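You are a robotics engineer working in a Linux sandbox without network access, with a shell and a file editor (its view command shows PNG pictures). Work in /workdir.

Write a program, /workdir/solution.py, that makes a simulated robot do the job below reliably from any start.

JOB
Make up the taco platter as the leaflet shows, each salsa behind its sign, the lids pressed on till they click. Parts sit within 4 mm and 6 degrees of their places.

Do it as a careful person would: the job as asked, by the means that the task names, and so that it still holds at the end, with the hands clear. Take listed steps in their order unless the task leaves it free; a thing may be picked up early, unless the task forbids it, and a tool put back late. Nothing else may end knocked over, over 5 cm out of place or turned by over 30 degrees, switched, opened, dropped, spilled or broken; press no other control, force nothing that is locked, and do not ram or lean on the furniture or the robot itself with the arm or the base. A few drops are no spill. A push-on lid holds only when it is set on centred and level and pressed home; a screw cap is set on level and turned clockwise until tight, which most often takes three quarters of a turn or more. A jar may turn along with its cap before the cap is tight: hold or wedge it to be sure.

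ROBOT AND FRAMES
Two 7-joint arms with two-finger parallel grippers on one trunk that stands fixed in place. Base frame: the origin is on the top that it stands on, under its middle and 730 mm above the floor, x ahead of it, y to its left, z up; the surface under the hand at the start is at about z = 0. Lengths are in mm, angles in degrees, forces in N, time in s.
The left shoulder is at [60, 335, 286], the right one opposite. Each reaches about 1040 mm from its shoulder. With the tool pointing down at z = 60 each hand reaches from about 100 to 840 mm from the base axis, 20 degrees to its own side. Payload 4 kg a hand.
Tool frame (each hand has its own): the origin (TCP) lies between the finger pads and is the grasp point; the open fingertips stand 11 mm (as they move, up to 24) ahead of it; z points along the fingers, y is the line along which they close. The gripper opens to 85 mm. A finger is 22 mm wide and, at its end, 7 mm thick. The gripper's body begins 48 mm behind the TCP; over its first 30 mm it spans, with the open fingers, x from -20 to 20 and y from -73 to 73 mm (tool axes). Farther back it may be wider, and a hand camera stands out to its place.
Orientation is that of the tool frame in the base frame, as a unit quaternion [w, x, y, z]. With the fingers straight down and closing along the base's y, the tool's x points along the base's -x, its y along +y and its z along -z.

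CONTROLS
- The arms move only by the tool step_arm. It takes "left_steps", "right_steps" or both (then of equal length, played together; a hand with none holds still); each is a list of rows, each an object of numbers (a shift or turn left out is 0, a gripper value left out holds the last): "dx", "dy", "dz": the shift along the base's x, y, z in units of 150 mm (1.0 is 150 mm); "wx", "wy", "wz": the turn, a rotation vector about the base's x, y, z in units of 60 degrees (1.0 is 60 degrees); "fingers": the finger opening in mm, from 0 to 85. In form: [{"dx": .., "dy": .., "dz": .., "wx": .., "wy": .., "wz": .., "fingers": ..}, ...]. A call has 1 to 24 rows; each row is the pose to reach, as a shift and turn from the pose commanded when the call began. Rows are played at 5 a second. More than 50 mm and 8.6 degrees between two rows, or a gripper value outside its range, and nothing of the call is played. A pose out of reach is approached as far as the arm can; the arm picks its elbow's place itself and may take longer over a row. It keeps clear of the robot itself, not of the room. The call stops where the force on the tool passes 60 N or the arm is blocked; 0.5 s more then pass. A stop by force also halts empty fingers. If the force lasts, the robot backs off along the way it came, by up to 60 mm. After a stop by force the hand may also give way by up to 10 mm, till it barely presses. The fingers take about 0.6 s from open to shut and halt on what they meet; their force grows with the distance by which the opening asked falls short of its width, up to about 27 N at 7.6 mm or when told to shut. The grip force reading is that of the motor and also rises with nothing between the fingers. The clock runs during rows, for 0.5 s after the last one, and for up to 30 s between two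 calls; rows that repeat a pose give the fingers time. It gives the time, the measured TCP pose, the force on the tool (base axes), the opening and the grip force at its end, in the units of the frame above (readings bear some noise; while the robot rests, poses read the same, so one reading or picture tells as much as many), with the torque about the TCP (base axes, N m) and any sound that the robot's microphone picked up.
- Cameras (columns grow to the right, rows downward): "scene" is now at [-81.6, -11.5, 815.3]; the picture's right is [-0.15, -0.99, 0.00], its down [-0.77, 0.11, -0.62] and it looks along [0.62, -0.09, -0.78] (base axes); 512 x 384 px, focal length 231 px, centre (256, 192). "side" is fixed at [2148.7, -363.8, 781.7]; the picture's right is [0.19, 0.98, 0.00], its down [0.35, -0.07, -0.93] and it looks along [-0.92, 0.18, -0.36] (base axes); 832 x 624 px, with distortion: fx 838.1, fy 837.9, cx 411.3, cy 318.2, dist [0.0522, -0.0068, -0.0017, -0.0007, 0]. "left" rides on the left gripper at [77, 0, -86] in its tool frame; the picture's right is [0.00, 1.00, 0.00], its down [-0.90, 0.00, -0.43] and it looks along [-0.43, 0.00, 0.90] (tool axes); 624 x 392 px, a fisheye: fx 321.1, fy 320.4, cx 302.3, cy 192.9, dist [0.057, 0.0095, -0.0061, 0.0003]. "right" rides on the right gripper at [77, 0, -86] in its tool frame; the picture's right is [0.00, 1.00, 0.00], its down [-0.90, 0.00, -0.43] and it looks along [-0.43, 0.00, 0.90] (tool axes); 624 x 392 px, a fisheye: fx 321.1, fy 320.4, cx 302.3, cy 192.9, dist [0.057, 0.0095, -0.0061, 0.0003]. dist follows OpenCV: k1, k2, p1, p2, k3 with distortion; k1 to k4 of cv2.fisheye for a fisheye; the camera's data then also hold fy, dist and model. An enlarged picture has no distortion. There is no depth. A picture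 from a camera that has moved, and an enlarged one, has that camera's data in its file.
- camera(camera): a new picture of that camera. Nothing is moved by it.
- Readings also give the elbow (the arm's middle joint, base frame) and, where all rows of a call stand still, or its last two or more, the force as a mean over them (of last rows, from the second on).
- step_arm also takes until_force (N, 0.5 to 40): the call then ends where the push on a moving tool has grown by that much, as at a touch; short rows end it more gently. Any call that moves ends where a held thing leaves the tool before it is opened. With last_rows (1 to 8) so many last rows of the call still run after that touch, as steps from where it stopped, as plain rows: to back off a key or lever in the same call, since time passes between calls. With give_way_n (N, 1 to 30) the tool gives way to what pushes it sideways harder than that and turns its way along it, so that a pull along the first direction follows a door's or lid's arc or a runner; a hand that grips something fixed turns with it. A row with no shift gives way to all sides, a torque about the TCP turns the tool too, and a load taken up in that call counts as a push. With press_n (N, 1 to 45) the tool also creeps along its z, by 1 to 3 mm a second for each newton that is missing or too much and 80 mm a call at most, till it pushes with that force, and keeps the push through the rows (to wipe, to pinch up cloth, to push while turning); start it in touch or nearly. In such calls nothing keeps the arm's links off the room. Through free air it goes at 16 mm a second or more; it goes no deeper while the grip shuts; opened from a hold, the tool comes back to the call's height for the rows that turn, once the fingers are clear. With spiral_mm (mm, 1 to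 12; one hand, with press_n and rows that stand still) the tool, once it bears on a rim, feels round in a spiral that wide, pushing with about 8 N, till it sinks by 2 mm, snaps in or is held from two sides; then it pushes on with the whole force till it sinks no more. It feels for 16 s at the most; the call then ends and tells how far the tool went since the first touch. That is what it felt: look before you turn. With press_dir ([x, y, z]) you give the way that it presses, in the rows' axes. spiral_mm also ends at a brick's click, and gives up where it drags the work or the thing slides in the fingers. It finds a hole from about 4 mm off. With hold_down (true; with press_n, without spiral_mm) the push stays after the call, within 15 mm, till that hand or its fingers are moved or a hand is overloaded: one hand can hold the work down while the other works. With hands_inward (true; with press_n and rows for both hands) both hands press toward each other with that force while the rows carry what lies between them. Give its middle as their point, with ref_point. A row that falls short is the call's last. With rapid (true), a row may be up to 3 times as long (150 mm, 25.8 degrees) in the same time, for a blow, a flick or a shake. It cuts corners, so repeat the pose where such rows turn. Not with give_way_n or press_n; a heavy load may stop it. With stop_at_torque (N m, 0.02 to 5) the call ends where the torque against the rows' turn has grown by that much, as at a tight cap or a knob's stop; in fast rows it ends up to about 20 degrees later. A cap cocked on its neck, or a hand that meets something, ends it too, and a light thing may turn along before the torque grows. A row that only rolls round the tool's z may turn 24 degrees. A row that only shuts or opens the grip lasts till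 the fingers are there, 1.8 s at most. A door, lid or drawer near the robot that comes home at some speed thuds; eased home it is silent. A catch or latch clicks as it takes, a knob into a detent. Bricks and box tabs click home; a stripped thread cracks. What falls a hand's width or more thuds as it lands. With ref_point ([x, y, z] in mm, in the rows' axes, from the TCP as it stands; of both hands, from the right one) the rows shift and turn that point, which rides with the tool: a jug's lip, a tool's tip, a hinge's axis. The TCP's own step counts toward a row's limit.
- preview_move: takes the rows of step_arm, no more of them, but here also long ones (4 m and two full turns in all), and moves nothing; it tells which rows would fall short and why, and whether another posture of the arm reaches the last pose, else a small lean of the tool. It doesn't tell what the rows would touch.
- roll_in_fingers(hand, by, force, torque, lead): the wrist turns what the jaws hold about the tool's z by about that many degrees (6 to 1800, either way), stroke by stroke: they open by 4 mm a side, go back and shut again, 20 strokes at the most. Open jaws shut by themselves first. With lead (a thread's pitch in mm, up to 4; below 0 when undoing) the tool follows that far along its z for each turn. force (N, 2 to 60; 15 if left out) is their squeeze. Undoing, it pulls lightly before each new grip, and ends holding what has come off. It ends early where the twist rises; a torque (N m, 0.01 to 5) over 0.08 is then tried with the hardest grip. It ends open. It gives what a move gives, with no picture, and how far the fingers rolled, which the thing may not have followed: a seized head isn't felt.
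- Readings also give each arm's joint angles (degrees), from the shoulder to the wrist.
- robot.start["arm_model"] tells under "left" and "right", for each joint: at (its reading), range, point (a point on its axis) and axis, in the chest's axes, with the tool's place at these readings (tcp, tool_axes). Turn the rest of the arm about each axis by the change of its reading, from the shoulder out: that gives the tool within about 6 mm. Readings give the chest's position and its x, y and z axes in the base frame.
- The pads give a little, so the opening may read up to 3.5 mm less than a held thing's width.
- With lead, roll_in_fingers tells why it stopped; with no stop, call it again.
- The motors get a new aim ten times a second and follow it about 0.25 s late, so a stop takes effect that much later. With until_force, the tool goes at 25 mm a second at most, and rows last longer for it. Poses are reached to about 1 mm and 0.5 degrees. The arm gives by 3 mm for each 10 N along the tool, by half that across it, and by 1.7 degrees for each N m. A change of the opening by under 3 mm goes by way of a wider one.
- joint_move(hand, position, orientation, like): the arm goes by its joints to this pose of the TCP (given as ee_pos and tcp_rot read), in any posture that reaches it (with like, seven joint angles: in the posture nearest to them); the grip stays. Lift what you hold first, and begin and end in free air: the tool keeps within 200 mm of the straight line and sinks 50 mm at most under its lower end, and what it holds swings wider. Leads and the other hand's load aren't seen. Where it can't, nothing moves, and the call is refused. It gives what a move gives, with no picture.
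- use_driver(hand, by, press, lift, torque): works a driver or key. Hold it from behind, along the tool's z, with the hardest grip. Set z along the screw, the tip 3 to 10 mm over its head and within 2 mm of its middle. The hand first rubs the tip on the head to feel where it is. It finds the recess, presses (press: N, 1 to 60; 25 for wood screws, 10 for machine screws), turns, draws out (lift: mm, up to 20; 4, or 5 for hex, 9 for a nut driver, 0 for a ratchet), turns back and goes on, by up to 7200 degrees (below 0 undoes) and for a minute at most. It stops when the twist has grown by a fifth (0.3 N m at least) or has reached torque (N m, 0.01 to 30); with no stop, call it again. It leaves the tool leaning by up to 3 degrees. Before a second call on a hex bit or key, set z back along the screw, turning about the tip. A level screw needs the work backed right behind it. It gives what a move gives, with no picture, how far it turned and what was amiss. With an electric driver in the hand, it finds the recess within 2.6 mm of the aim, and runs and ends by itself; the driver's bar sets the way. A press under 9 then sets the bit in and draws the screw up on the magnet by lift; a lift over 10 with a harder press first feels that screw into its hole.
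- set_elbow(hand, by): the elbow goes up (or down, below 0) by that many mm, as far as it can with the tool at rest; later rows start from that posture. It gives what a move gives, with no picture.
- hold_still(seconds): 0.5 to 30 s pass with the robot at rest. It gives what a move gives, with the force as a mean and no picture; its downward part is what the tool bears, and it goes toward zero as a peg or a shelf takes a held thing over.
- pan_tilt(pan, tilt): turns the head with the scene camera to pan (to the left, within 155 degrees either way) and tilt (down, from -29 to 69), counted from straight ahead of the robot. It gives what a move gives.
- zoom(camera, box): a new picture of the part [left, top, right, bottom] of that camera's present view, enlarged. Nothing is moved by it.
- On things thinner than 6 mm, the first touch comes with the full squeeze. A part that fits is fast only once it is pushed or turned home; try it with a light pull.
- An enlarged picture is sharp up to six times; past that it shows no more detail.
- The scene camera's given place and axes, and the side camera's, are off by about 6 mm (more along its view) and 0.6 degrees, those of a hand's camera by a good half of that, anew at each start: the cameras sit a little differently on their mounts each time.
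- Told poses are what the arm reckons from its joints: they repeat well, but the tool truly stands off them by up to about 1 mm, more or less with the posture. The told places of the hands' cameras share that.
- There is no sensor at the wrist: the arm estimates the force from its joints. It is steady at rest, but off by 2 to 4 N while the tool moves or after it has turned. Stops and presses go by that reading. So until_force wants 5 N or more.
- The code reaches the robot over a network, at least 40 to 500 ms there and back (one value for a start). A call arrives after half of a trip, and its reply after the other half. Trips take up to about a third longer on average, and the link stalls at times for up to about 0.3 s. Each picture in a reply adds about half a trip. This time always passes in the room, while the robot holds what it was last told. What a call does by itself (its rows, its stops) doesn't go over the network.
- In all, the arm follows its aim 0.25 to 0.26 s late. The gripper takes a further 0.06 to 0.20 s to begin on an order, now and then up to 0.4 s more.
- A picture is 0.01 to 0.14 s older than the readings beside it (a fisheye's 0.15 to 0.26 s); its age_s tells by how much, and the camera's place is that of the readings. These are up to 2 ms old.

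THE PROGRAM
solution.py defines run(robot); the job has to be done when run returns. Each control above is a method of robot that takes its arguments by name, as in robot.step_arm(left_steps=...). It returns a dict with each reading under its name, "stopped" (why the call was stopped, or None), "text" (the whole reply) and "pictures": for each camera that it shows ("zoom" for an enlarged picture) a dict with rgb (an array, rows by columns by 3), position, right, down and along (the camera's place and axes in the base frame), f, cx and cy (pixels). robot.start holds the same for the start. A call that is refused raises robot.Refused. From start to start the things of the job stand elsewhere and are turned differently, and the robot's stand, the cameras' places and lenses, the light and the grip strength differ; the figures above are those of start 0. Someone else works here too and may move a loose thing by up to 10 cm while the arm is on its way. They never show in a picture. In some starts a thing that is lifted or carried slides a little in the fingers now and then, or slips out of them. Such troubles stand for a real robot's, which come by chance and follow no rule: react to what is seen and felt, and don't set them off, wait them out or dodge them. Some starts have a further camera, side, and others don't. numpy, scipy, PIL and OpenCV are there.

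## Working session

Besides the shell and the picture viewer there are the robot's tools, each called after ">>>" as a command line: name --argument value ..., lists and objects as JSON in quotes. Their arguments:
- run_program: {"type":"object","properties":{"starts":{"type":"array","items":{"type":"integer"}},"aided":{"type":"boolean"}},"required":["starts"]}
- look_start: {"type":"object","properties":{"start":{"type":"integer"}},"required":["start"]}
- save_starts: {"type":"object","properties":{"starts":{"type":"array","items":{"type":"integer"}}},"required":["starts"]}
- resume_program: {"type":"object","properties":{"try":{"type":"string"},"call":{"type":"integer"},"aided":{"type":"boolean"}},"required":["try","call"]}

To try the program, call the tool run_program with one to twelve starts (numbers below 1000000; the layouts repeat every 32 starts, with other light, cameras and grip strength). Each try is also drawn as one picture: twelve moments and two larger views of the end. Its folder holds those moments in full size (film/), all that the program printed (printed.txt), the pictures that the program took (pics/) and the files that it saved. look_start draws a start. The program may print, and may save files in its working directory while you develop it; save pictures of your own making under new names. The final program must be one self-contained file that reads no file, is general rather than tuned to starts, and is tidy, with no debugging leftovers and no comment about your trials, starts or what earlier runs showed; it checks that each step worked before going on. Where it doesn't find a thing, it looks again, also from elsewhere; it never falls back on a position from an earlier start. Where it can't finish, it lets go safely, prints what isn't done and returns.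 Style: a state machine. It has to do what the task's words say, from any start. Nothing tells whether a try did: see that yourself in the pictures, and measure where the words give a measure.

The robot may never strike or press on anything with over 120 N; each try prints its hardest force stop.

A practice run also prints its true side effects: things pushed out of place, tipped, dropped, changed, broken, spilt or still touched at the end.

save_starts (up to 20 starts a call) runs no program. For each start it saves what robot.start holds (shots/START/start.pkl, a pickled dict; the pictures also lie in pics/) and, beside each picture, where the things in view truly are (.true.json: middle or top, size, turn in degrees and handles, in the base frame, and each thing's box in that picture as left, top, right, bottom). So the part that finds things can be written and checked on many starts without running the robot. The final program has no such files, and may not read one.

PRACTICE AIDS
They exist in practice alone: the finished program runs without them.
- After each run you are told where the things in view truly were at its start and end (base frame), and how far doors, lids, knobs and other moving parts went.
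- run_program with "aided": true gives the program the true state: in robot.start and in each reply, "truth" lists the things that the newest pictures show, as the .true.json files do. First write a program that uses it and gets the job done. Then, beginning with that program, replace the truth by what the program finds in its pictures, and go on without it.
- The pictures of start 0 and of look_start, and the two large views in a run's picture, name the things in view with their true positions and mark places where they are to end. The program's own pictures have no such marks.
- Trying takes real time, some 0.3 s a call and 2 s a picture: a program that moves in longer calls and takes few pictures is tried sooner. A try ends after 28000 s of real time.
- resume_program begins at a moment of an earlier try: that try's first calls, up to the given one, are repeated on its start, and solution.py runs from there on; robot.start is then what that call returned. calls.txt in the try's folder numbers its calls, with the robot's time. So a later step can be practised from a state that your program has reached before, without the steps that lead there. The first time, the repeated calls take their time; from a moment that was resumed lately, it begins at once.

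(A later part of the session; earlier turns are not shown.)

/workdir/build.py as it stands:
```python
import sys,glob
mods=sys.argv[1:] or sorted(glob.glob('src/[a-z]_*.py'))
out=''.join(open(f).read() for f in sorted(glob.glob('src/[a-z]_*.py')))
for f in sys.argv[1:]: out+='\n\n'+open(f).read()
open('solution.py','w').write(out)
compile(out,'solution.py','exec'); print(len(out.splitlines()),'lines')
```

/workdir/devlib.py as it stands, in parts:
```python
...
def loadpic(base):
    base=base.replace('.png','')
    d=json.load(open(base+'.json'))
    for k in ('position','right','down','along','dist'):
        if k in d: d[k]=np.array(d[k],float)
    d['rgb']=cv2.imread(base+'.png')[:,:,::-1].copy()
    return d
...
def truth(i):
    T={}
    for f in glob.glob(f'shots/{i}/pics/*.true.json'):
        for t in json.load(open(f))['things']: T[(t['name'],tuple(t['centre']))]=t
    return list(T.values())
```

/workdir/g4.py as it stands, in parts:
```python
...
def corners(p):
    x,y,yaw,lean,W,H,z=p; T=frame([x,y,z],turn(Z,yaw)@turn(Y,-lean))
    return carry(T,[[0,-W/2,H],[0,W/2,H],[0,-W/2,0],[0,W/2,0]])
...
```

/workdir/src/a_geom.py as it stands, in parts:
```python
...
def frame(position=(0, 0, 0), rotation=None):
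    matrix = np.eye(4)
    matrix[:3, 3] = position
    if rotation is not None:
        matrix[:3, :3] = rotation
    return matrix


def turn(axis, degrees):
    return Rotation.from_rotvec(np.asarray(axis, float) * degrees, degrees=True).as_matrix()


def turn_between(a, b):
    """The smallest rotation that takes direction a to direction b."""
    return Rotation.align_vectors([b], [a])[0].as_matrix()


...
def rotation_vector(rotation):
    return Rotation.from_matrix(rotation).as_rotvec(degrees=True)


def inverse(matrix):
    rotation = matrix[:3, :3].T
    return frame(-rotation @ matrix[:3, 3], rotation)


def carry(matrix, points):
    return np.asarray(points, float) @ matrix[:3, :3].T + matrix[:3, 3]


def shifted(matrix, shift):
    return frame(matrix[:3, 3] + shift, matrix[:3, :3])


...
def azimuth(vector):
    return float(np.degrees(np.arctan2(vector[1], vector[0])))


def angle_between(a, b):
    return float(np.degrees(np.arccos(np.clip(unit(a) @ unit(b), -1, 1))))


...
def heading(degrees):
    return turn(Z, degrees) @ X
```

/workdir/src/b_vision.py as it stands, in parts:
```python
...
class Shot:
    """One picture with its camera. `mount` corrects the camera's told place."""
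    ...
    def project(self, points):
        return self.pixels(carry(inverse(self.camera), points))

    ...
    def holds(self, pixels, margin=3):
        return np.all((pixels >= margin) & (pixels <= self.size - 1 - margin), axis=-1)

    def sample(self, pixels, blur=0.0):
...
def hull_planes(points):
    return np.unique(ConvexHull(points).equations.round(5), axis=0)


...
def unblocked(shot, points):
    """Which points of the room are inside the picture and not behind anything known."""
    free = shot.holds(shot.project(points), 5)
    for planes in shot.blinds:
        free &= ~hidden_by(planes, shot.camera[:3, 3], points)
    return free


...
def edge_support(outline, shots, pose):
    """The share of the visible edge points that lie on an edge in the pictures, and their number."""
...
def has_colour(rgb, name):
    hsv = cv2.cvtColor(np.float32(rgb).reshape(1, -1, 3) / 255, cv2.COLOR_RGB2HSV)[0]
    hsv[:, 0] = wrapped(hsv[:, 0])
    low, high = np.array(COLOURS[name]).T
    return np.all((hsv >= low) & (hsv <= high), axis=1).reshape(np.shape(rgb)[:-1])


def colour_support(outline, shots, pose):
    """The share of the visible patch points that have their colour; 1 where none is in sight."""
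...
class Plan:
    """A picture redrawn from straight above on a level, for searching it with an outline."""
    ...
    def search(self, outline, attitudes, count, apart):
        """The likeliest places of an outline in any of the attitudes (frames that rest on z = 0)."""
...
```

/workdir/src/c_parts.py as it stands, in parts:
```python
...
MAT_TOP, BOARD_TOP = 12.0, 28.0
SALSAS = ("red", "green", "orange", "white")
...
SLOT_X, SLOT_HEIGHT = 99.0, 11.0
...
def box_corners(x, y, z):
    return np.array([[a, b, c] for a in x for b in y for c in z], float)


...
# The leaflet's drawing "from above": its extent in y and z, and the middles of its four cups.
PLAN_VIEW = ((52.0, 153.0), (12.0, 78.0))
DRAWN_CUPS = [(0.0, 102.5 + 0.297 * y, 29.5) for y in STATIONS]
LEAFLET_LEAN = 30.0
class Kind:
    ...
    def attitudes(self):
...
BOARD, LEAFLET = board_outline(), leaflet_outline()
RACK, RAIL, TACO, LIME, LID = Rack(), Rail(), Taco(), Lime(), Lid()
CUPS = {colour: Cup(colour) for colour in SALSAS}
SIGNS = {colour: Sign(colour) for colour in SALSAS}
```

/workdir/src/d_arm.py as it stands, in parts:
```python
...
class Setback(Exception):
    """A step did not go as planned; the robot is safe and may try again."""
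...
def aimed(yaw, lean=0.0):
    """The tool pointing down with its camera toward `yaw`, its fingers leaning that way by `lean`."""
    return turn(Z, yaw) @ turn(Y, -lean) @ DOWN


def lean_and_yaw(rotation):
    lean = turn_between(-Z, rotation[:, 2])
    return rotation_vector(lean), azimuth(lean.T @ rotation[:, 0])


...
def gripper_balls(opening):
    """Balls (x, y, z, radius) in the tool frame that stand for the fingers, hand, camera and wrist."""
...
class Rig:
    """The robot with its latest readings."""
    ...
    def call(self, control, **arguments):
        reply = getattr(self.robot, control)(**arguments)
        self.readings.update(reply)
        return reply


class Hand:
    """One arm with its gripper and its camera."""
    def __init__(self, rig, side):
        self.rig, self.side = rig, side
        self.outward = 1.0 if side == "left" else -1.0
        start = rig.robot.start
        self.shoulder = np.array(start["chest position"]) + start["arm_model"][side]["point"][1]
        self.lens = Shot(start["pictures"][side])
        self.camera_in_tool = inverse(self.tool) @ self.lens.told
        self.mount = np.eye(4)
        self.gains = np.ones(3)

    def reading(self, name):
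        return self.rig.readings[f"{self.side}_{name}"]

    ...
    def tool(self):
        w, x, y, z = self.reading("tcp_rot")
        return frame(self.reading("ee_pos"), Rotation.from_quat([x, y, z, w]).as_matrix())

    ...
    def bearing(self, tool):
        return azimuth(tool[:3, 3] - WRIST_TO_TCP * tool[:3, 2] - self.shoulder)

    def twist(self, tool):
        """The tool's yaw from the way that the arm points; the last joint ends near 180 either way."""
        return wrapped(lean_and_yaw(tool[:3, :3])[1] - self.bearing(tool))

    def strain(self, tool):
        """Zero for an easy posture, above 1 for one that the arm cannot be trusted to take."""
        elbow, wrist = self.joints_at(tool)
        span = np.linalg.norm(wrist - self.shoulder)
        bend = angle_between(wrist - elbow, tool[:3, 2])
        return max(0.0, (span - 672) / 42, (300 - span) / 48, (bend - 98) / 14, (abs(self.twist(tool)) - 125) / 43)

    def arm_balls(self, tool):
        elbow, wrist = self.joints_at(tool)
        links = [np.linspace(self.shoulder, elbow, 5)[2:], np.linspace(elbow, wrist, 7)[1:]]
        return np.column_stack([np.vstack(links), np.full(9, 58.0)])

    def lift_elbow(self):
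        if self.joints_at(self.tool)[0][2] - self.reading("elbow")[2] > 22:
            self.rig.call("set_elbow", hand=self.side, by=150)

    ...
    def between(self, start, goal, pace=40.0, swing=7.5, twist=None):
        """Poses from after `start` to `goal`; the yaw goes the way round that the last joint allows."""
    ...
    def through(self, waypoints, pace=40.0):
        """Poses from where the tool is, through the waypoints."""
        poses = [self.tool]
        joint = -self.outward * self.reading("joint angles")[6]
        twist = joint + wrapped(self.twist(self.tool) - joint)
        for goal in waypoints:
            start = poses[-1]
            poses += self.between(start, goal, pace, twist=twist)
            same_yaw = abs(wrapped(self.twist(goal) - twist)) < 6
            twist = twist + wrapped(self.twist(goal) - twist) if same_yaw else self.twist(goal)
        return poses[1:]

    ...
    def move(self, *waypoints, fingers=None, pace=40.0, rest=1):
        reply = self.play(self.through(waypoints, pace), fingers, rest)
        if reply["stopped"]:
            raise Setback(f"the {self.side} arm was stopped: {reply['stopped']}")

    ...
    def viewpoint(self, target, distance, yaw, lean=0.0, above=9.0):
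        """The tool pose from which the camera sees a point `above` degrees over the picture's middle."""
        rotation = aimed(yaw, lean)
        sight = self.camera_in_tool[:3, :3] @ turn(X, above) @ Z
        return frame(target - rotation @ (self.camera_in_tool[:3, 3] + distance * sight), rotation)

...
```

View /workdir/view/a.png

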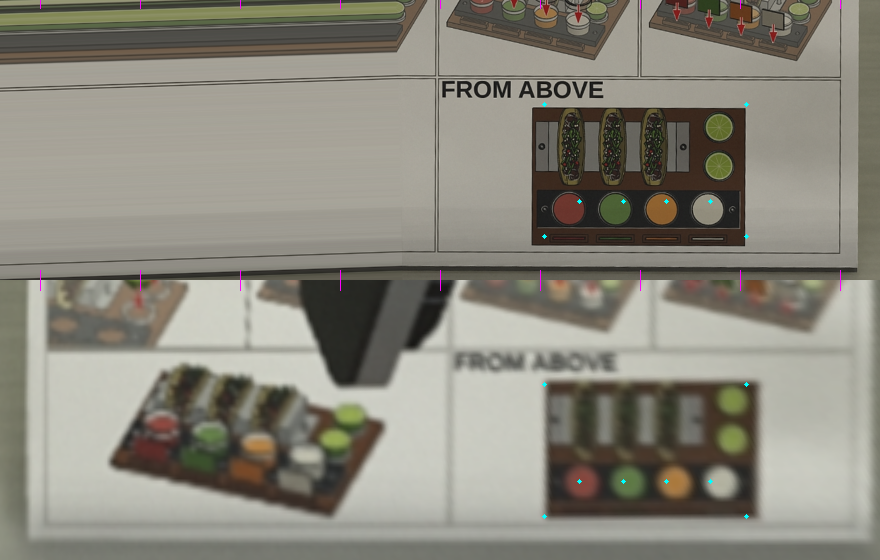

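```bash
cd /workdir; python - <<'E'
s=open('src/c_parts.py').read()
s=s.replace("PLAN_VIEW = ((52.0, 153.0), (12.0, 78.0))","PLAN_VIEW = ((47.0, 153.5), (11.5, 80.0))").replace("102.5 + 0.297 * y","100.2 + 0.313 * y")
open('src/c_parts.py','w').write(s)
s=open('src/d_arm.py').read()
s=s.replace('''            poses += self.between(start, goal, pace, twist=twist)
''','''            poses += [start] * (len(poses) > 1) + self.between(start, goal, pace, twist=twist)
''')
open('src/d_arm.py','w').write(s)
E
cat > src/e_world.py <<'E'


# ---------------------------------------------------------------- the bench and what is on it

# Extents about the board's middle: (x from, x to), (y from, y to).
BENCH = ((-430.0, 160.0), (-575.0, 548.0))
MAT = ((-240.0, 130.0), (-470.0, 465.0))
COUNTER_Y, COUNTER_TOP = 575.0, 175.0
AREAS = [(x, y) for y in (-370.0, 0.0, 360.0) for x in (-250.0, 10.0)]
AREA_HALF = np.array([175.0, 215.0])


class Solid:
    """A convex obstacle. `slack` is how much nearer than usual the fingers may come to it."""

    def __init__(self, planes, corners, slack=0.0):
        self.planes, self.slack = planes, slack
        self.low, self.high = corners.min(0), corners.max(0)

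    @classmethod
    def around(cls, corners, slack=0.0):
        return cls(hull_planes(corners), corners, slack)


def clearance(solids, balls, enough=40.0):
    """The smallest gap between the balls (x, y, z, radius) and the solids, up to `enough`."""
    least = enough
    for solid in solids:
        outside = np.maximum(solid.low - balls[:, :3], balls[:, :3] - solid.high).max(1) - balls[:, 3]
        near = outside < least - solid.slack
        if near.any():
            gaps = (balls[near, :3] @ solid.planes[:, :3].T + solid.planes[:, 3]).max(1) - balls[near, 3]
            least = min(least, float(np.maximum(gaps, outside[near]).min()) + solid.slack)
    return least


def carry_balls(matrix, balls):
    return np.column_stack([carry(matrix, balls[:, :3]), balls[:, 3]])


class Thing:
    """A loose part: where it was last seen, and whether it has been set in a place."""

    def __init__(self, kind, pose):
        self.kind, self.pose = kind, pose
        self.place = None

    @property
    def middle(self):
        return carry(self.pose, self.kind.middle)

    @property
    def tilt(self):
        return angle_between(self.pose[:3, 2], Z)

    def solids(self):
        moved = inverse(self.pose)
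        return [Solid(planes @ moved, carry(self.pose, hull)) for planes, hull in zip(self.kind.planes, self.kind.hulls)]


class World:
    """What is known of the bench, and the ways through the air above it."""

    def __init__(self, board):
        self.board = board
        self.leaflet = None
        self.things = []

    def on_board(self, x, y, z=0.0):
        return self.board @ frame((x, y, z))

    def on_bench(self, x, y, height=0.0):
        return carry(self.board, (x, y, height - BOARD_TOP))

    def level_under(self, point):
        x, y, _ = carry(inverse(self.board), point)
        if abs(x) < 110 and abs(y) < 170:
            return BOARD_TOP
        return MAT_TOP if MAT[0][0] < x < MAT[0][1] and MAT[1][0] < y < MAT[1][1] else 0.0

    def fixtures(self):
        def block(x, y, z, slack=0.0):
            return Solid.around(carry(self.board, box_corners(x, y, np.array(z) - BOARD_TOP)), slack)

        solids = [block((-900, BENCH[0][1]), BENCH[1], (-40, 0), 3.0),
                  block(*MAT, (-40, MAT_TOP), 3.0),
                  block((-110, 110), (-170, 170), (-40, BOARD_TOP), 3.0),
                  block((SLOT_X - 6.5, SLOT_X + 6.5), (-142, 142), (0, BOARD_TOP + SLOT_HEIGHT)),
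                  block((-1200, 900), (-900, BENCH[1][0]), (-40, 1500), -4.0),
                  block((-1200, 260), (COUNTER_Y, 1200), (-40, COUNTER_TOP), -4.0)]
        if self.leaflet is None:
            solids.append(block((-520, -300), (-330, 330), (0, 265)))
        else:
            card = carry(self.leaflet, box_corners((0,), (-212, 212), (0, 300)))
            solids.append(Solid.around(np.vstack([card, card * (1, 1, 0) - (0, 0, 5)]), -4.0))
        return solids

    def solids(self, *ignored):
        return self.fixtures() + [solid for thing in self.things if thing not in ignored for solid in thing.solids()]

    def masked(self, shot, *ignored):
        """The shot with the known things, apart from the ignored ones, as blinds."""
        shot = copy.copy(shot)
        shot.blinds = shot.blinds + [solid.planes for thing in self.things if thing not in ignored for solid in thing.solids()]
        return shot

    def travel(self, hand, goal, fingers=None, load=None, ignored=()):
        """Takes the tool to a pose by the lowest clear way. `load` is points held, in the tool frame."""
        start, solids = hand.tool, self.solids(*ignored)
        body = np.vstack([gripper_balls(opening) for opening in {hand.opening, hand.opening if fingers is None else fingers}])
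        if load is not None:
            body = np.vstack([body, np.column_stack([load, np.zeros(len(load))])])

        def room(poses):
            return clearance(solids, np.vstack([part for pose in poses for part in (carry_balls(pose, body), hand.arm_balls(pose))]))

        wanted = min(10.0, room([start]) - 1, room([goal]) - 1)
        limit = max(1.0, hand.strain(start), hand.strain(goal)) + 0.1
        x, y, _ = carry(inverse(self.board), (start[:3, 3] + goal[:3, 3]) / 2)
        open_air = self.on_bench(np.clip(x, -140, -40), np.clip(y, -400, 400), min(start[2, 3], goal[2, 3]))
        detours = [[], [frame(start[:3, 3], goal[:3, :3])], [frame(goal[:3, 3], start[:3, :3])],
                   [frame(open_air, start[:3, :3]), frame(open_air, goal[:3, :3])]]
        best = (-np.inf, None)
        for lift, detour in sorted(itertools.product((0, 15, 30, 50, 75, 105, 140, 190, 260), range(4)),
                                   key=lambda option: option[0] + 35 * option[1]):
            level = min(start[2, 3], goal[2, 3]) + lift
            way = [shifted(pose, max(level - pose[2, 3], 0) * Z) for pose in [start] + detours[detour] + [goal]] + [goal]
            way = [pose for before, pose in zip([start] + way, way) if not np.allclose(before, pose, atol=1e-3)] or [goal]
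            poses = hand.through(way, 20.0)
            merit = room(poses) - 40 * max(0.0, max(hand.strain(pose) for pose in poses) - limit)
            best = max(best, (merit, way), key=lambda option: option[0])
            if merit >= wanted:
                break
        if best[0] < min(wanted, 0.0) - 12:
            raise Setback(f"no clear way for the {hand.side} hand")
        hand.move(*best[1], fingers=fingers)

    def vantage(self, hand, target, distance, yaws=None, leans=(0, 12, 24, 36), above=9.0):
        """The handiest clear tool pose from which the camera sees a point."""
        solids, body = self.solids(), gripper_balls(85.0)
        now = lean_and_yaw(hand.tool[:3, :3])[1]
        yaws = now + np.arange(-180, 180, 20) if yaws is None else yaws

        def cost(option):
            pose, lean = option
            turning = abs(hand.twist(pose) - hand.twist(hand.tool))
            room = clearance(solids, np.vstack([carry_balls(pose, body), hand.arm_balls(pose)]))
            return 100 * max(0.0, hand.strain(pose) - 0.6) + 2 * max(0.0, 25 - room) + 0.1 * turning + 0.1 * abs(lean)

        return min(((hand.viewpoint(target, distance, yaw, lean, above), lean) for yaw in yaws for lean in leans), key=cost)[0]


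def find_board(shots):
    """The board's rough pose: the best fit of its rectangle to the wood colour in a picture."""
    cell, best = 4.0, (0.0, None)
    x, y = np.meshgrid(np.arange(200, 1000, cell), np.arange(-600, 600, cell), indexing="ij")
    for shot in shots:
        pixels = shot.project(np.stack([x, y, np.full_like(x, BOARD_TOP)], -1))
        rgb, seen = shot.sample(pixels, 0.7), shot.holds(pixels)
        grey = np.median(rgb[seen], axis=0)
        wood = np.float32(has_colour(rgb / grey * 128, "wood") & seen)
        for yaw in np.arange(-20, 21, 2.0):
            grid = np.stack(np.meshgrid(*[np.arange(-60, 61) * cell] * 2, indexing="ij"), -1)
            outside = (np.abs(grid @ turn(Z, yaw)[:2, :2]) - (110, 170)).max(-1)
            kernel = np.float32((outside <= 0) * 1.0 - (outside > 0) * (outside < 30))
            score = cv2.filter2D(wood, -1, kernel / (outside <= 0).sum(), borderType=cv2.BORDER_CONSTANT)
            at = np.unravel_index(np.argmax(score), score.shape)
            if score[at] > best[0]:
                best = (score[at], frame((x[at], y[at], BOARD_TOP), turn(Z, yaw)))
    return best[1] if best[0] > 0.45 else None


def balance(shot, world):
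    """Colour gains that make the mat around the board a middle grey."""
    ring = [world.on_bench(-130, y, MAT_TOP) for y in range(-200, 201, 25)]
    ring += [world.on_bench(x, y, MAT_TOP) for x in range(-110, 111, 20) for y in (-195, 190)]
    ring = np.array(ring)[unblocked(shot, np.array(ring))]
    return np.median(shot.sample(shot.project(ring), 1.5), axis=0) if len(ring) > 8 else None


def judge(kind, shots, pose):
    """How well the pictures bear out a thing at a pose; above zero it counts as seen."""
    edges, count = edge_support(kind.outline, shots, pose)
    if count < 0.12 * len(kind.outline.point):
        return -1.0
    return edges - kind.least_support - 1.5 * max(0.0, 0.7 - colour_support(kind.outline, shots, pose))


def settle(kind, shots, start, world, reaches=(6, 5, 4, 3, 2, 1.5, 1, 1)):
    """Fits a thing that rests somewhere, preferring it level. Returns its merit and its pose."""
    free = fit(kind.outline, shots, start, (8, 8, 6, 8, 8, 6), reaches)
    options = [(judge(kind, shots, free) - 0.04, free)]
    if angle_between(free[:3, 2], Z) < 25:
        middle = carry(free, kind.middle)
        level = frame(rotation=turn_between(free[:3, 2], Z) @ free[:3, :3])
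        level[:3, 3] = middle - level[:3, :3] @ kind.middle
        level[2, 3] = max(world.level_under(middle), min((0, MAT_TOP, BOARD_TOP), key=lambda z: abs(z - level[2, 3])))
        level = fit(kind.outline, shots, level, (8, 8, 1, 0.3, 0.3, 6), reaches[2:])
        options.append((judge(kind, shots, level), level))
    return max(options, key=lambda option: option[0])


def detect(kind, shot, world, centre, half, count):
    """Things of a kind within a rectangle of the bench, as (merit, pose), the likeliest first."""
    plan = Plan(shot, centre[:2] - half - kind.radius, centre[:2] + half + kind.radius, MAT_TOP / 2)
    found = []
    for start in plan.search(kind.outline, kind.attitudes(), count + 5, min(0.6 * kind.radius, 25)):
        merit, pose = settle(kind, [shot], start, world)
        foot = carry(pose, kind.corners)[:, 2].min()
        if merit > 0 and -12 < foot < 70:
            found.append((merit, pose))
    return sorted(found, key=lambda option: -option[0])


def find_leaflet(shot, world):
    """The leaflet's pose and its order of salsas, or None where they cannot be made out."""
    def posed(x, y, yaw):
        return frame(world.on_bench(x, y, 3.0), world.board[:3, :3] @ turn(Z, yaw) @ turn(Y, -LEAFLET_LEAN))

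    grey = cv2.GaussianBlur(shot.rgb.mean(2), (0, 0), 2.0)
    offsets = LEAFLET.inward * np.sign(LEAFLET.tint[:, :1]) * 7.0
    shifts = np.array([(x, y, 0) for x in np.arange(-420, -200, 7.0) for y in np.arange(-200, 201, 7.0)])
    options = []
    for yaw in np.arange(-30, 31, 3.0):
        light, dark = (shot.project(carry(posed(0, 0, yaw), LEAFLET.point + way * offsets)
                                    + (shifts @ world.board[:3, :3].T)[:, None]).astype(np.float32) for way in (1, -1))
        step = cv2.remap(grey, light, None, cv2.INTER_LINEAR) - cv2.remap(grey, dark, None, cv2.INTER_LINEAR)
        score = (np.clip(step, -40, 40) * (shot.holds(light) & shot.holds(dark))).mean(1)
        options.append((score.max(), yaw, shifts[np.argmax(score)]))
    for _, yaw, shift in sorted(options, key=lambda option: -option[0])[:3]:
        pose = fit(LEAFLET, [shot], posed(shift[0], shift[1], yaw), (15, 15, 2, 0.3, 1, 5), (14, 10, 7, 5, 3, 2, 2))
        cups = carry(pose, DRAWN_CUPS)
        if edge_support(LEAFLET, [shot], pose)[0] < 0.4 or not unblocked(shot, cups).all():
            continue
        colours = shot.sample(shot.project(cups), 1.5)
        colours /= colours.sum(1, keepdims=True)
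        inks = np.array([(0.52, 0.26, 0.22), (0.33, 0.44, 0.23), (0.48, 0.34, 0.18), (0.34, 0.34, 0.32)])
        gaps = np.linalg.norm(colours[:, None] - inks, axis=2)
        places, salsas = linear_sum_assignment(gaps)
        if gaps[places, salsas].max() < 0.11:
            return pose, [SALSAS[k] for k in salsas]
    return None
E
sed -i '1s/^/import copy\nimport itertools\n\n/' src/a_geom.py
cat > src/f_survey.py <<'E'


# ---------------------------------------------------------------- getting to know the bench

KIT = [(RACK, 1), (RAIL, 1), (TACO, 3), (LIME, 2), (LID, 4)] + [(kind, 1) for kind in (*CUPS.values(), *SIGNS.values())]


class Scout:
    """Moves the hand cameras about to calibrate them and to find things."""

    def __init__(self, rig):
        self.rig = rig
        self.world = None
        self.order = None
        self.working = None

    def find_bench(self):
        shot = Shot(self.rig.robot.start["pictures"]["scene"])
        for hand in self.rig.hands.values():
            hand.move(shifted(hand.tool, max(0.0, 335 - hand.tool[2, 3]) * Z), fingers=85)
        board = find_board([shot])
        for pan in (0, 20, -20):
            if board is None:
                self.rig.call("pan_tilt", pan=pan, tilt=50)
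                shots = [Shot(self.rig.call("camera", camera="scene")["pictures"]["scene"])]
                board = find_board(shots + [hand.look() for hand in self.rig.hands.values()])
        if board is None:
            raise Setback("the serving board is not in sight")
        self.world = World(board)

    def park(self, hand):
        x, y = 400.0, hand.outward * 345
        self.world.travel(hand, frame((x, y, 320), aimed(0.0)), fingers=85)
        hand.lift_elbow()

    def engage(self, hand):
        """Makes room for a hand by parking the other."""
        if self.working is not hand:
            self.park(next(other for other in self.rig.hands.values() if other is not hand))
            self.working = hand

    def calibrate(self, hand):
        """Finds how the camera truly sits on the hand, from views of the board all round."""
        self.engage(hand)
        world, out, shots = self.world, hand.outward, []
        for x, y, yaw, lean in ((-120, 150, -135, 0), (-70, -10, -75, 0), (-140, -40, -10, 18), (-90, 190, 55, 0)):
            pose = frame(world.on_bench(x, out * y, 245), aimed(out * yaw, lean))
            while hand.strain(pose) > 0.5 and np.linalg.norm(pose[:2, 3] - hand.shoulder[:2]) > 450:
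                pose = shifted(pose, -10 * heading(hand.bearing(pose)))
            world.travel(hand, pose, fingers=85)
            shots.append(hand.look(carry(world.board, box_corners((-115, 115), (-175, 175), (0,)))))
        greys = [grey for grey in (balance(shot, world) for shot in shots) if grey is not None]
        if greys:
            hand.gains = hand.gains * 128 / np.median(greys, axis=0)
        for shot in shots:
            plan = Plan(shot, world.board[:2, 3] - 220, world.board[:2, 3] + 220, BOARD_TOP)
            yaw = azimuth(world.board[:3, 0])
            for start in plan.search(BOARD, [frame(rotation=turn(Z, yaw + k)) for k in range(-4, 5)], 1, 30):
                board = fit(BOARD, shots, start, (8, 8, 0.1, 0.02, 0.02, 2), (8, 6, 5, 4, 3, 2, 2, 1.2, 1, 0.8),
                            mount_spread=(3, 3, 3, 0.4, 0.4, 0.4))
                if edge_support(BOARD, shots, board)[0] > 0.55:
                    world.board = frame(np.r_[board[:2, 3], BOARD_TOP], turn(Z, azimuth(board[:3, 0])))
                    return
                hand.mount[:] = np.eye(4)
        raise Setback(f"the {hand.side} camera could not make out the board")

    def read_leaflet(self, hand):
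        self.engage(hand)
        for x, y in ((-160, 0), (-130, 70), (-130, -70), (-100, 0)):
            self.world.travel(hand, frame(self.world.on_bench(x, y, 250), aimed(0.0, -8.0)), fingers=85)
            found = find_leaflet(hand.look(), self.world)
            if found:
                self.world.leaflet, self.order = found
                return
        raise Setback("the leaflet could not be read")

    def view_area(self, hand, centre, half, distance, yaws=None):
        self.engage(hand)
        self.world.travel(hand, self.world.vantage(hand, centre, distance, yaws), fingers=85)
        return hand.look(centre + box_corners((-half[0], half[0]), (-half[1], half[1]), (0,)))

    def nearer_hand(self, point):
        return min(self.rig.hands.values(), key=lambda hand: np.linalg.norm(point - hand.shoulder))

    def missing(self):
        counts = [(kind, count - sum(thing.kind is kind for thing in self.world.things)) for kind, count in KIT]
        return [(kind, count) for kind, count in counts if count > 0]

    def enter(self, sightings):
        """Takes the best of the (merit, kind, pose) sightings for the things that are missing."""
        for _, kind, pose in sorted(sightings, key=lambda sighting: -sighting[0]):
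            new = Thing(kind, pose)
            core = np.r_[new.middle, 0.0][None]
            taken = clearance([solid for thing in self.world.things for solid in thing.solids()], core) < 8
            if not taken and kind in dict(self.missing()):
                self.world.things.append(new)

    def take_stock(self, areas, yaws):
        """Looks over areas of the bench for whatever is missing."""
        sightings = []
        for x, y in areas:
            centre = self.world.on_bench(x, y, MAT_TOP)
            hand = self.rig.hands["left" if y > 0 else "right"]
            shot = self.view_area(hand, centre, AREA_HALF, 400.0, yaws)
            for kind, count in self.missing():
                sightings += [(merit, kind, pose) for merit, pose in detect(kind, shot, self.world, centre, AREA_HALF, count)]
        self.enter(sightings)
E
cat > t_survey.py <<'E'
import pickle, time
def dump(scout,name='state.pkl'):
    w=scout.world
    pickle.dump(dict(board=w.board,leaflet=w.leaflet,order=scout.order,things=[(t.kind.name,t.kind.colour,t.pose) for t in w.things],mount={s:h.mount for s,h in scout.rig.hands.items()},gains={s:h.gains for s,h in scout.rig.hands.items()}),open(name,'wb'))
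def run(robot):
    np.set_printoptions(suppress=True,precision=2,linewidth=200)
    rig=Rig(robot); sc=Scout(rig); log=[]
    look=Hand.look
    def logged(self,points=None):
        s=look(self,points); log.append(dict(side=self.side,tool=s.tool,opening=self.opening,joints=self.reading('joint angles'),elbow=self.reading('elbow'))); pickle.dump(log,open('looks.pkl','wb')); return s
    Hand.look=logged
    t=time.time()
    sc.find_bench(); print('board',sc.world.board[:3,3],azimuth(sc.world.board[:3,0]))
    for side in ('left','right'):
        h=rig.hands[side]; sc.calibrate(h); print(side,'board',sc.world.board[:3,3],round(azimuth(sc.world.board[:3,0]),2),h.mount[:3,3],rotation_vector(h.mount[:3,:3]),h.gains)
    dump(sc)
    sc.read_leaflet(h); print(sc.order,sc.world.leaflet[:3,3]-sc.world.board[:3,3],azimuth(sc.world.leaflet[:3,0]))
    sc.take_stock(AREAS,(-20,0,20))
    dump(sc); print('missing',[(k.name,k.colour,c) for k,c in sc.missing()],round(time.time()-t))
E
python build.py t_survey.py; python - <<'E'
from geofit import *
from devlib import truth
for i in range(32):
    b=[t for t in truth(i) if 'board' in t['name']][0]
    B=find_board([Shot(loadpic(f'shots/{i}/pics/000_scene'))]); print(None if B is None else ((B[:2,3]-b['centre'][:2]).round().tolist(),round(azimuth(B[:3,0]))),end=' ')
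E
```

```text
1254 lines
([-5.0, -7.0], -2) ([-13.0, -7.0], 0) ([-9.0, -7.0], 0) ([-7.0, 11.0], -2) ([-3.0, -2.0], 0) ([-17.0, 0.0], 0) ([13.0, -5.0], 0) ([-7.0, -5.0], 0) ([-17.0, -7.0], 0) ([-3.0, -3.0], 0) ([7.0, -9.0], 0) ([-9.0, 5.0], 2) ([9.0, -1.0], 0) ([-5.0, 9.0], -2) ([-17.0, -3.0], 0) ([-7.0, -1.0], -2) ([-13.0, -3.0], 0) ([4.0, -8.0], 0) ([-7.0, -7.0], 0) ([-3.0, 3.0], 0) ([-14.0, -22.0], 0) ([-17.0, 5.0], -2) ([-11.0, -5.0], 0) ([3.0, -11.0], 0) ([-13.0, -9.0], 0) ([-9.0, -3.0], 0) ([3.0, -3.0], 0) ([11.0, -3.0], 0) ([-7.0, -13.0], 0) ([7.0, -15.0], -2) ([-5.0, -7.0], 0) ([1.0, 1.0], 0) 
```

>>> run_program --starts '[3,12,20,30]'

```text
start 3: the program ran to its end; ended at 115 s after 37 calls; force stops 0; side effects: none; picture: runs/007_start3/film.png
truly, at the start (base frame, mm): serving board middle [715.0, -75.0, 28.0], turned 90.0 degrees; steel taco rack middle [447.0, -408.0, 26.0], turned 139.0 degrees; black salsa rail middle [530.0, -75.0, 19.0], turned 90.0 degrees; beef taco middle [740.0, -525.0, 38.0], turned -72.0 degrees; beef taco middle [755.0, -395.0, 38.0], turned 90.0 degrees; beef taco middle [755.0, -315.0, 38.0], turned 90.0 degrees; lime half middle [613.0, -518.0, 24.0], turned 151.0 degrees; lime half middle [654.0, -372.0, 24.0], turned -100.0 degrees; red salsa cup middle [827.0, 338.0, 33.0], turned -146.0 degrees; red salsa sign middle [700.0, 340.0, 34.0], turned 90.0 degrees; green salsa cup middle [827.0, 149.0, 33.0], turned -60.0 degrees; green salsa sign middle [550.0, 340.0, 34.0], turned 90.0 degrees; orange salsa cup middle [781.0, 426.0, 21.0], turned -91.0 degrees; orange salsa sign middle [775.0, 340.0, 34.0], turned 90.0 degrees; white salsa cup middle [735.0, 248.0, 33.0], turned 160.0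 degrees; white salsa sign middle [625.0, 340.0, 34.0], turned 90.0 degrees
truly, at the end (base frame, mm): serving board middle [715.0, -75.0, 28.0], turned 90.0 degrees; steel taco rack middle [447.0, -408.0, 26.0], turned 139.0 degrees; black salsa rail middle [530.0, -75.0, 19.0], turned 90.0 degrees; beef taco middle [740.0, -525.0, 38.0], turned -72.0 degrees; beef taco middle [755.0, -395.0, 38.0], turned 90.0 degrees; beef taco middle [755.0, -315.0, 38.0], turned 90.0 degrees; lime half middle [613.0, -518.0, 24.0], turned 151.0 degrees; lime half middle [654.0, -372.0, 24.0], turned -100.0 degrees; red salsa cup middle [827.0, 338.0, 33.0], turned -146.0 degrees; red salsa sign middle [700.0, 340.0, 34.0], turned 90.0 degrees; green salsa cup middle [827.0, 149.0, 33.0], turned -60.0 degrees; green salsa sign middle [550.0, 340.0, 34.0], turned 90.0 degrees; orange salsa cup middle [781.0, 426.0, 21.0], turned -91.0 degrees; orange salsa sign middle [775.0, 340.0, 34.0], turned 90.0 degrees; white salsa cup middle [735.0, 248.0, 33.0], turned 160.0 degrees; white salsa sign middle [625.0, 340.0, 34.0], turned 90.0 degrees
board [708. -64.  28.] -2.0
left board [713.83 -74.73  28.  ] -0.04 [-2.91  3.49 -3.69] [-0.12 -0.14 -0.25] [1.08 1.07 1.08]
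right board [715.56 -74.78  28.  ] 0.05 [-1.97  0.05  1.94] [-0.08  0.27 -0.15] [1.08 1.09 1.12]
['red', 'green', 'orange', 'white'] [-300.24    4.05  -23.9 ] -13.527318865100249
missing [('cup', 'orange', 1), ('sign', 'red', 1), ('sign', 'green', 1)] 164

start 12: the program ran to its end; ended at 105 s after 37 calls; force stops 0; side effects: none; picture: runs/007_start12/film.png
truly, at the start (base frame, mm): serving board middle [615.0, 25.0, 28.0], turned 90.0 degrees; steel taco rack middle [357.0, -253.0, 27.0], turned 4.0 degrees; black salsa rail middle [430.0, 25.0, 19.0], turned 90.0 degrees; beef taco middle [644.0, -480.0, 16.0], turned -103.0 degrees; beef taco middle [655.0, -295.0, 38.0], turned 90.0 degrees; beef taco middle [655.0, -215.0, 38.0], turned 90.0 degrees; lime half middle [460.0, -373.0, 24.0], turned -178.0 degrees; lime half middle [539.0, -371.0, 24.0], turned 96.0 degrees; red salsa cup middle [605.0, 260.0, 33.0], turned 90.0 degrees; red salsa sign middle [600.0, 440.0, 34.0], turned 90.0 degrees; green salsa cup middle [722.0, 290.0, 33.0], turned 142.0 degrees; green salsa sign middle [450.0, 440.0, 34.0], turned 90.0 degrees; orange salsa cup middle [332.0, 482.0, 24.0], turned -89.0 degrees; orange salsa sign middle [675.0, 440.0, 34.0], turned 90.0 degrees; white salsa cup middle [618.0, 533.0, 21.0], turned 131.0 degrees; white salsa sign middle [525.0, 440.0, 34.0], turned 90.0 degrees
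truly, at the end (base frame, mm): serving board middle [615.0, 25.0, 28.0], turned 90.0 degrees; steel taco rack middle [357.0, -253.0, 27.0], turned 4.0 degrees; black salsa rail middle [430.0, 25.0, 19.0], turned 90.0 degrees; beef taco middle [644.0, -480.0, 16.0], turned -103.0 degrees; beef taco middle [655.0, -295.0, 38.0], turned 90.0 degrees; beef taco middle [655.0, -215.0, 38.0], turned 90.0 degrees; lime half middle [460.0, -373.0, 24.0], turned -178.0 degrees; lime half middle [539.0, -371.0, 24.0], turned 96.0 degrees; red salsa cup middle [605.0, 260.0, 33.0], turned 90.0 degrees; red salsa sign middle [600.0, 440.0, 34.0], turned 90.0 degrees; green salsa cup middle [722.0, 290.0, 33.0], turned 142.0 degrees; green salsa sign middle [450.0, 440.0, 34.0], turned 90.0 degrees; orange salsa cup middle [332.0, 482.0, 24.0], turned -89.0 degrees; orange salsa sign middle [675.0, 440.0, 34.0], turned 90.0 degrees; white salsa cup middle [618.0, 533.0, 21.0], turned 131.0 degrees; white salsa sign middle [525.0, 440.0, 34.0], turned 90.0 degrees
board [624.  24.  28.] 0.0
left board [615.34  25.95  28.  ] 0.2 [-1.93  0.96 -9.83] [-0.21  0.49 -0.6 ] [1.1  1.11 1.21]
right board [614.78  25.75  28.  ] 0.06 [1.4  1.31 0.34] [-0.44  0.01  0.25] [1.05 1.01 1.08]
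['red', 'green', 'orange', 'white'] [-254.32   35.59  -22.19] -0.6503641230830878
missing [('cup', 'green', 1), ('sign', 'red', 1), ('sign', 'green', 1), ('sign', 'orange', 1)] 170

start 20: the program ran to its end; ended at 117 s after 37 calls; force stops 0; side effects: none; picture: runs/007_start20/film.png
truly, at the start (base frame, mm): serving board middle [626.0, 74.0, 28.0], turned 90.0 degrees; steel taco rack middle [442.0, -251.0, 28.0], turned 90.0 degrees; black salsa rail middle [441.0, 74.0, 19.0], turned 90.0 degrees; beef taco middle [667.0, -326.0, 38.0], turned 90.0 degrees; beef taco middle [612.0, -245.0, 38.0], turned -89.0 degrees; beef taco middle [667.0, -166.0, 38.0], turned 90.0 degrees; lime half middle [593.0, -406.0, 12.0], turned 155.0 degrees; lime half middle [355.0, -271.0, 12.0], turned 52.0 degrees; red salsa cup middle [560.0, 577.0, 21.0], turned -10.0 degrees; red salsa sign middle [610.0, 489.0, 34.0], turned 90.0 degrees; green salsa cup middle [620.0, 394.0, 33.0], turned 73.0 degrees; green salsa sign middle [460.0, 489.0, 34.0], turned 90.0 degrees; orange salsa cup middle [351.0, 415.0, 21.0], turned -116.0 degrees; orange salsa sign middle [685.0, 489.0, 34.0], turned 90.0 degrees; white salsa cup middle [735.0, 556.0, 27.0], turned 115.0 degrees; white salsa sign middle [535.0, 489.0, 34.0], turned 90.0 degrees
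truly, at the end (base frame, mm): serving board middle [626.0, 74.0, 28.0], turned 90.0 degrees; steel taco rack middle [442.0, -251.0, 28.0], turned 90.0 degrees; black salsa rail middle [441.0, 74.0, 19.0], turned 90.0 degrees; beef taco middle [667.0, -326.0, 38.0], turned 90.0 degrees; beef taco middle [612.0, -245.0, 38.0], turned -89.0 degrees; beef taco middle [667.0, -166.0, 38.0], turned 90.0 degrees; lime half middle [593.0, -406.0, 12.0], turned 155.0 degrees; lime half middle [355.0, -271.0, 12.0], turned 52.0 degrees; red salsa cup middle [560.0, 577.0, 21.0], turned -10.0 degrees; red salsa sign middle [610.0, 489.0, 34.0], turned 90.0 degrees; green salsa cup middle [620.0, 394.0, 33.0], turned 73.0 degrees; green salsa sign middle [460.0, 489.0, 34.0], turned 90.0 degrees; orange salsa cup middle [351.0, 415.0, 21.0], turned -116.0 degrees; orange salsa sign middle [685.0, 489.0, 34.0], turned 90.0 degrees; white salsa cup middle [735.0, 556.0, 27.0], turned 115.0 degrees; white salsa sign middle [535.0, 489.0, 34.0], turned 90.0 degrees
board [612.  52.  28.] 0.0
left board [626.57  74.2   28.  ] 0.19 [1.88 0.4  6.32] [-0.49 -0.28  0.14] [1.02 1.1  1.17]
right board [626.47  73.73  28.  ] 0.09 [ 0.74  3.52 -2.2 ] [ 0.02 -0.35  0.33] [1.   0.99 1.05]
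['red', 'green', 'orange', 'white'] [-283.71   33.13  -24.39] -5.377892134112216
missing [('sign', 'orange', 1)] 172

start 30: the program ran to its end; ended at 102 s after 36 calls; force stops 0; side effects: none; picture: runs/007_start30/film.png
truly, at the start (base frame, mm): serving board middle [665.0, -125.0, 28.0], turned 90.0 degrees; steel taco rack middle [480.0, -450.0, 28.0], turned 90.0 degrees; black salsa rail middle [480.0, -125.0, 19.0], turned 90.0 degrees; beef taco middle [688.0, -603.0, 35.0], turned 30.0 degrees; beef taco middle [705.0, -445.0, 38.0], turned 90.0 degrees; beef taco middle [705.0, -365.0, 38.0], turned 90.0 degrees; lime half middle [563.0, -477.0, 24.0], turned 78.0 degrees; lime half middle [581.0, -379.0, 24.0], turned 1.0 degrees; red salsa cup middle [755.0, 370.0, 21.0], turned 22.0 degrees; red salsa sign middle [650.0, 290.0, 34.0], turned 90.0 degrees; green salsa cup middle [642.0, 122.0, 33.0], turned -167.0 degrees; green salsa sign middle [500.0, 290.0, 34.0], turned 90.0 degrees; orange salsa cup middle [381.0, 327.0, 24.0], turned 128.0 degrees; orange salsa sign middle [725.0, 290.0, 34.0], turned 90.0 degrees; white salsa cup middle [740.0, 198.0, 33.0], turned 90.0 degrees; white salsa sign middle [575.0, 290.0, 34.0], turned 90.0 degrees
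truly, at the end (base frame, mm): serving board middle [665.0, -125.0, 28.0], turned 90.0 degrees; steel taco rack middle [480.0, -450.0, 28.0], turned 90.0 degrees; black salsa rail middle [480.0, -125.0, 19.0], turned 90.0 degrees; beef taco middle [688.0, -603.0, 35.0], turned 30.0 degrees; beef taco middle [705.0, -445.0, 38.0], turned 90.0 degrees; beef taco middle [705.0, -365.0, 38.0], turned 90.0 degrees; lime half middle [563.0, -477.0, 24.0], turned 78.0 degrees; lime half middle [581.0, -379.0, 24.0], turned 1.0 degrees; red salsa cup middle [755.0, 370.0, 21.0], turned 22.0 degrees; red salsa sign middle [650.0, 290.0, 34.0], turned 90.0 degrees; green salsa cup middle [642.0, 122.0, 33.0], turned -167.0 degrees; green salsa sign middle [500.0, 290.0, 34.0], turned 90.0 degrees; orange salsa cup middle [381.0, 327.0, 24.0], turned 128.0 degrees; orange salsa sign middle [725.0, 290.0, 34.0], turned 90.0 degrees; white salsa cup middle [740.0, 198.0, 33.0], turned 90.0 degrees; white salsa sign middle [575.0, 290.0, 34.0], turned 90.0 degrees
board [ 660. -132.   28.] 0.0
left board [ 665.02 -124.68   28.  ] 0.11 [2.36 3.77 0.45] [-0.05 -0.12  0.35] [0.95 0.94 0.99]
right board [ 664.6  -123.94   28.  ] 0.26 [0.52 3.72 5.2 ] [-0.08  0.18  0.06] [1.26 1.2  1.21]
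['red', 'green', 'orange', 'white'] [-275.36 -101.86  -22.93] -0.769602018310462
missing [('sign', 'red', 1), ('sign', 'green', 1), ('sign', 'orange', 1)] 157
```

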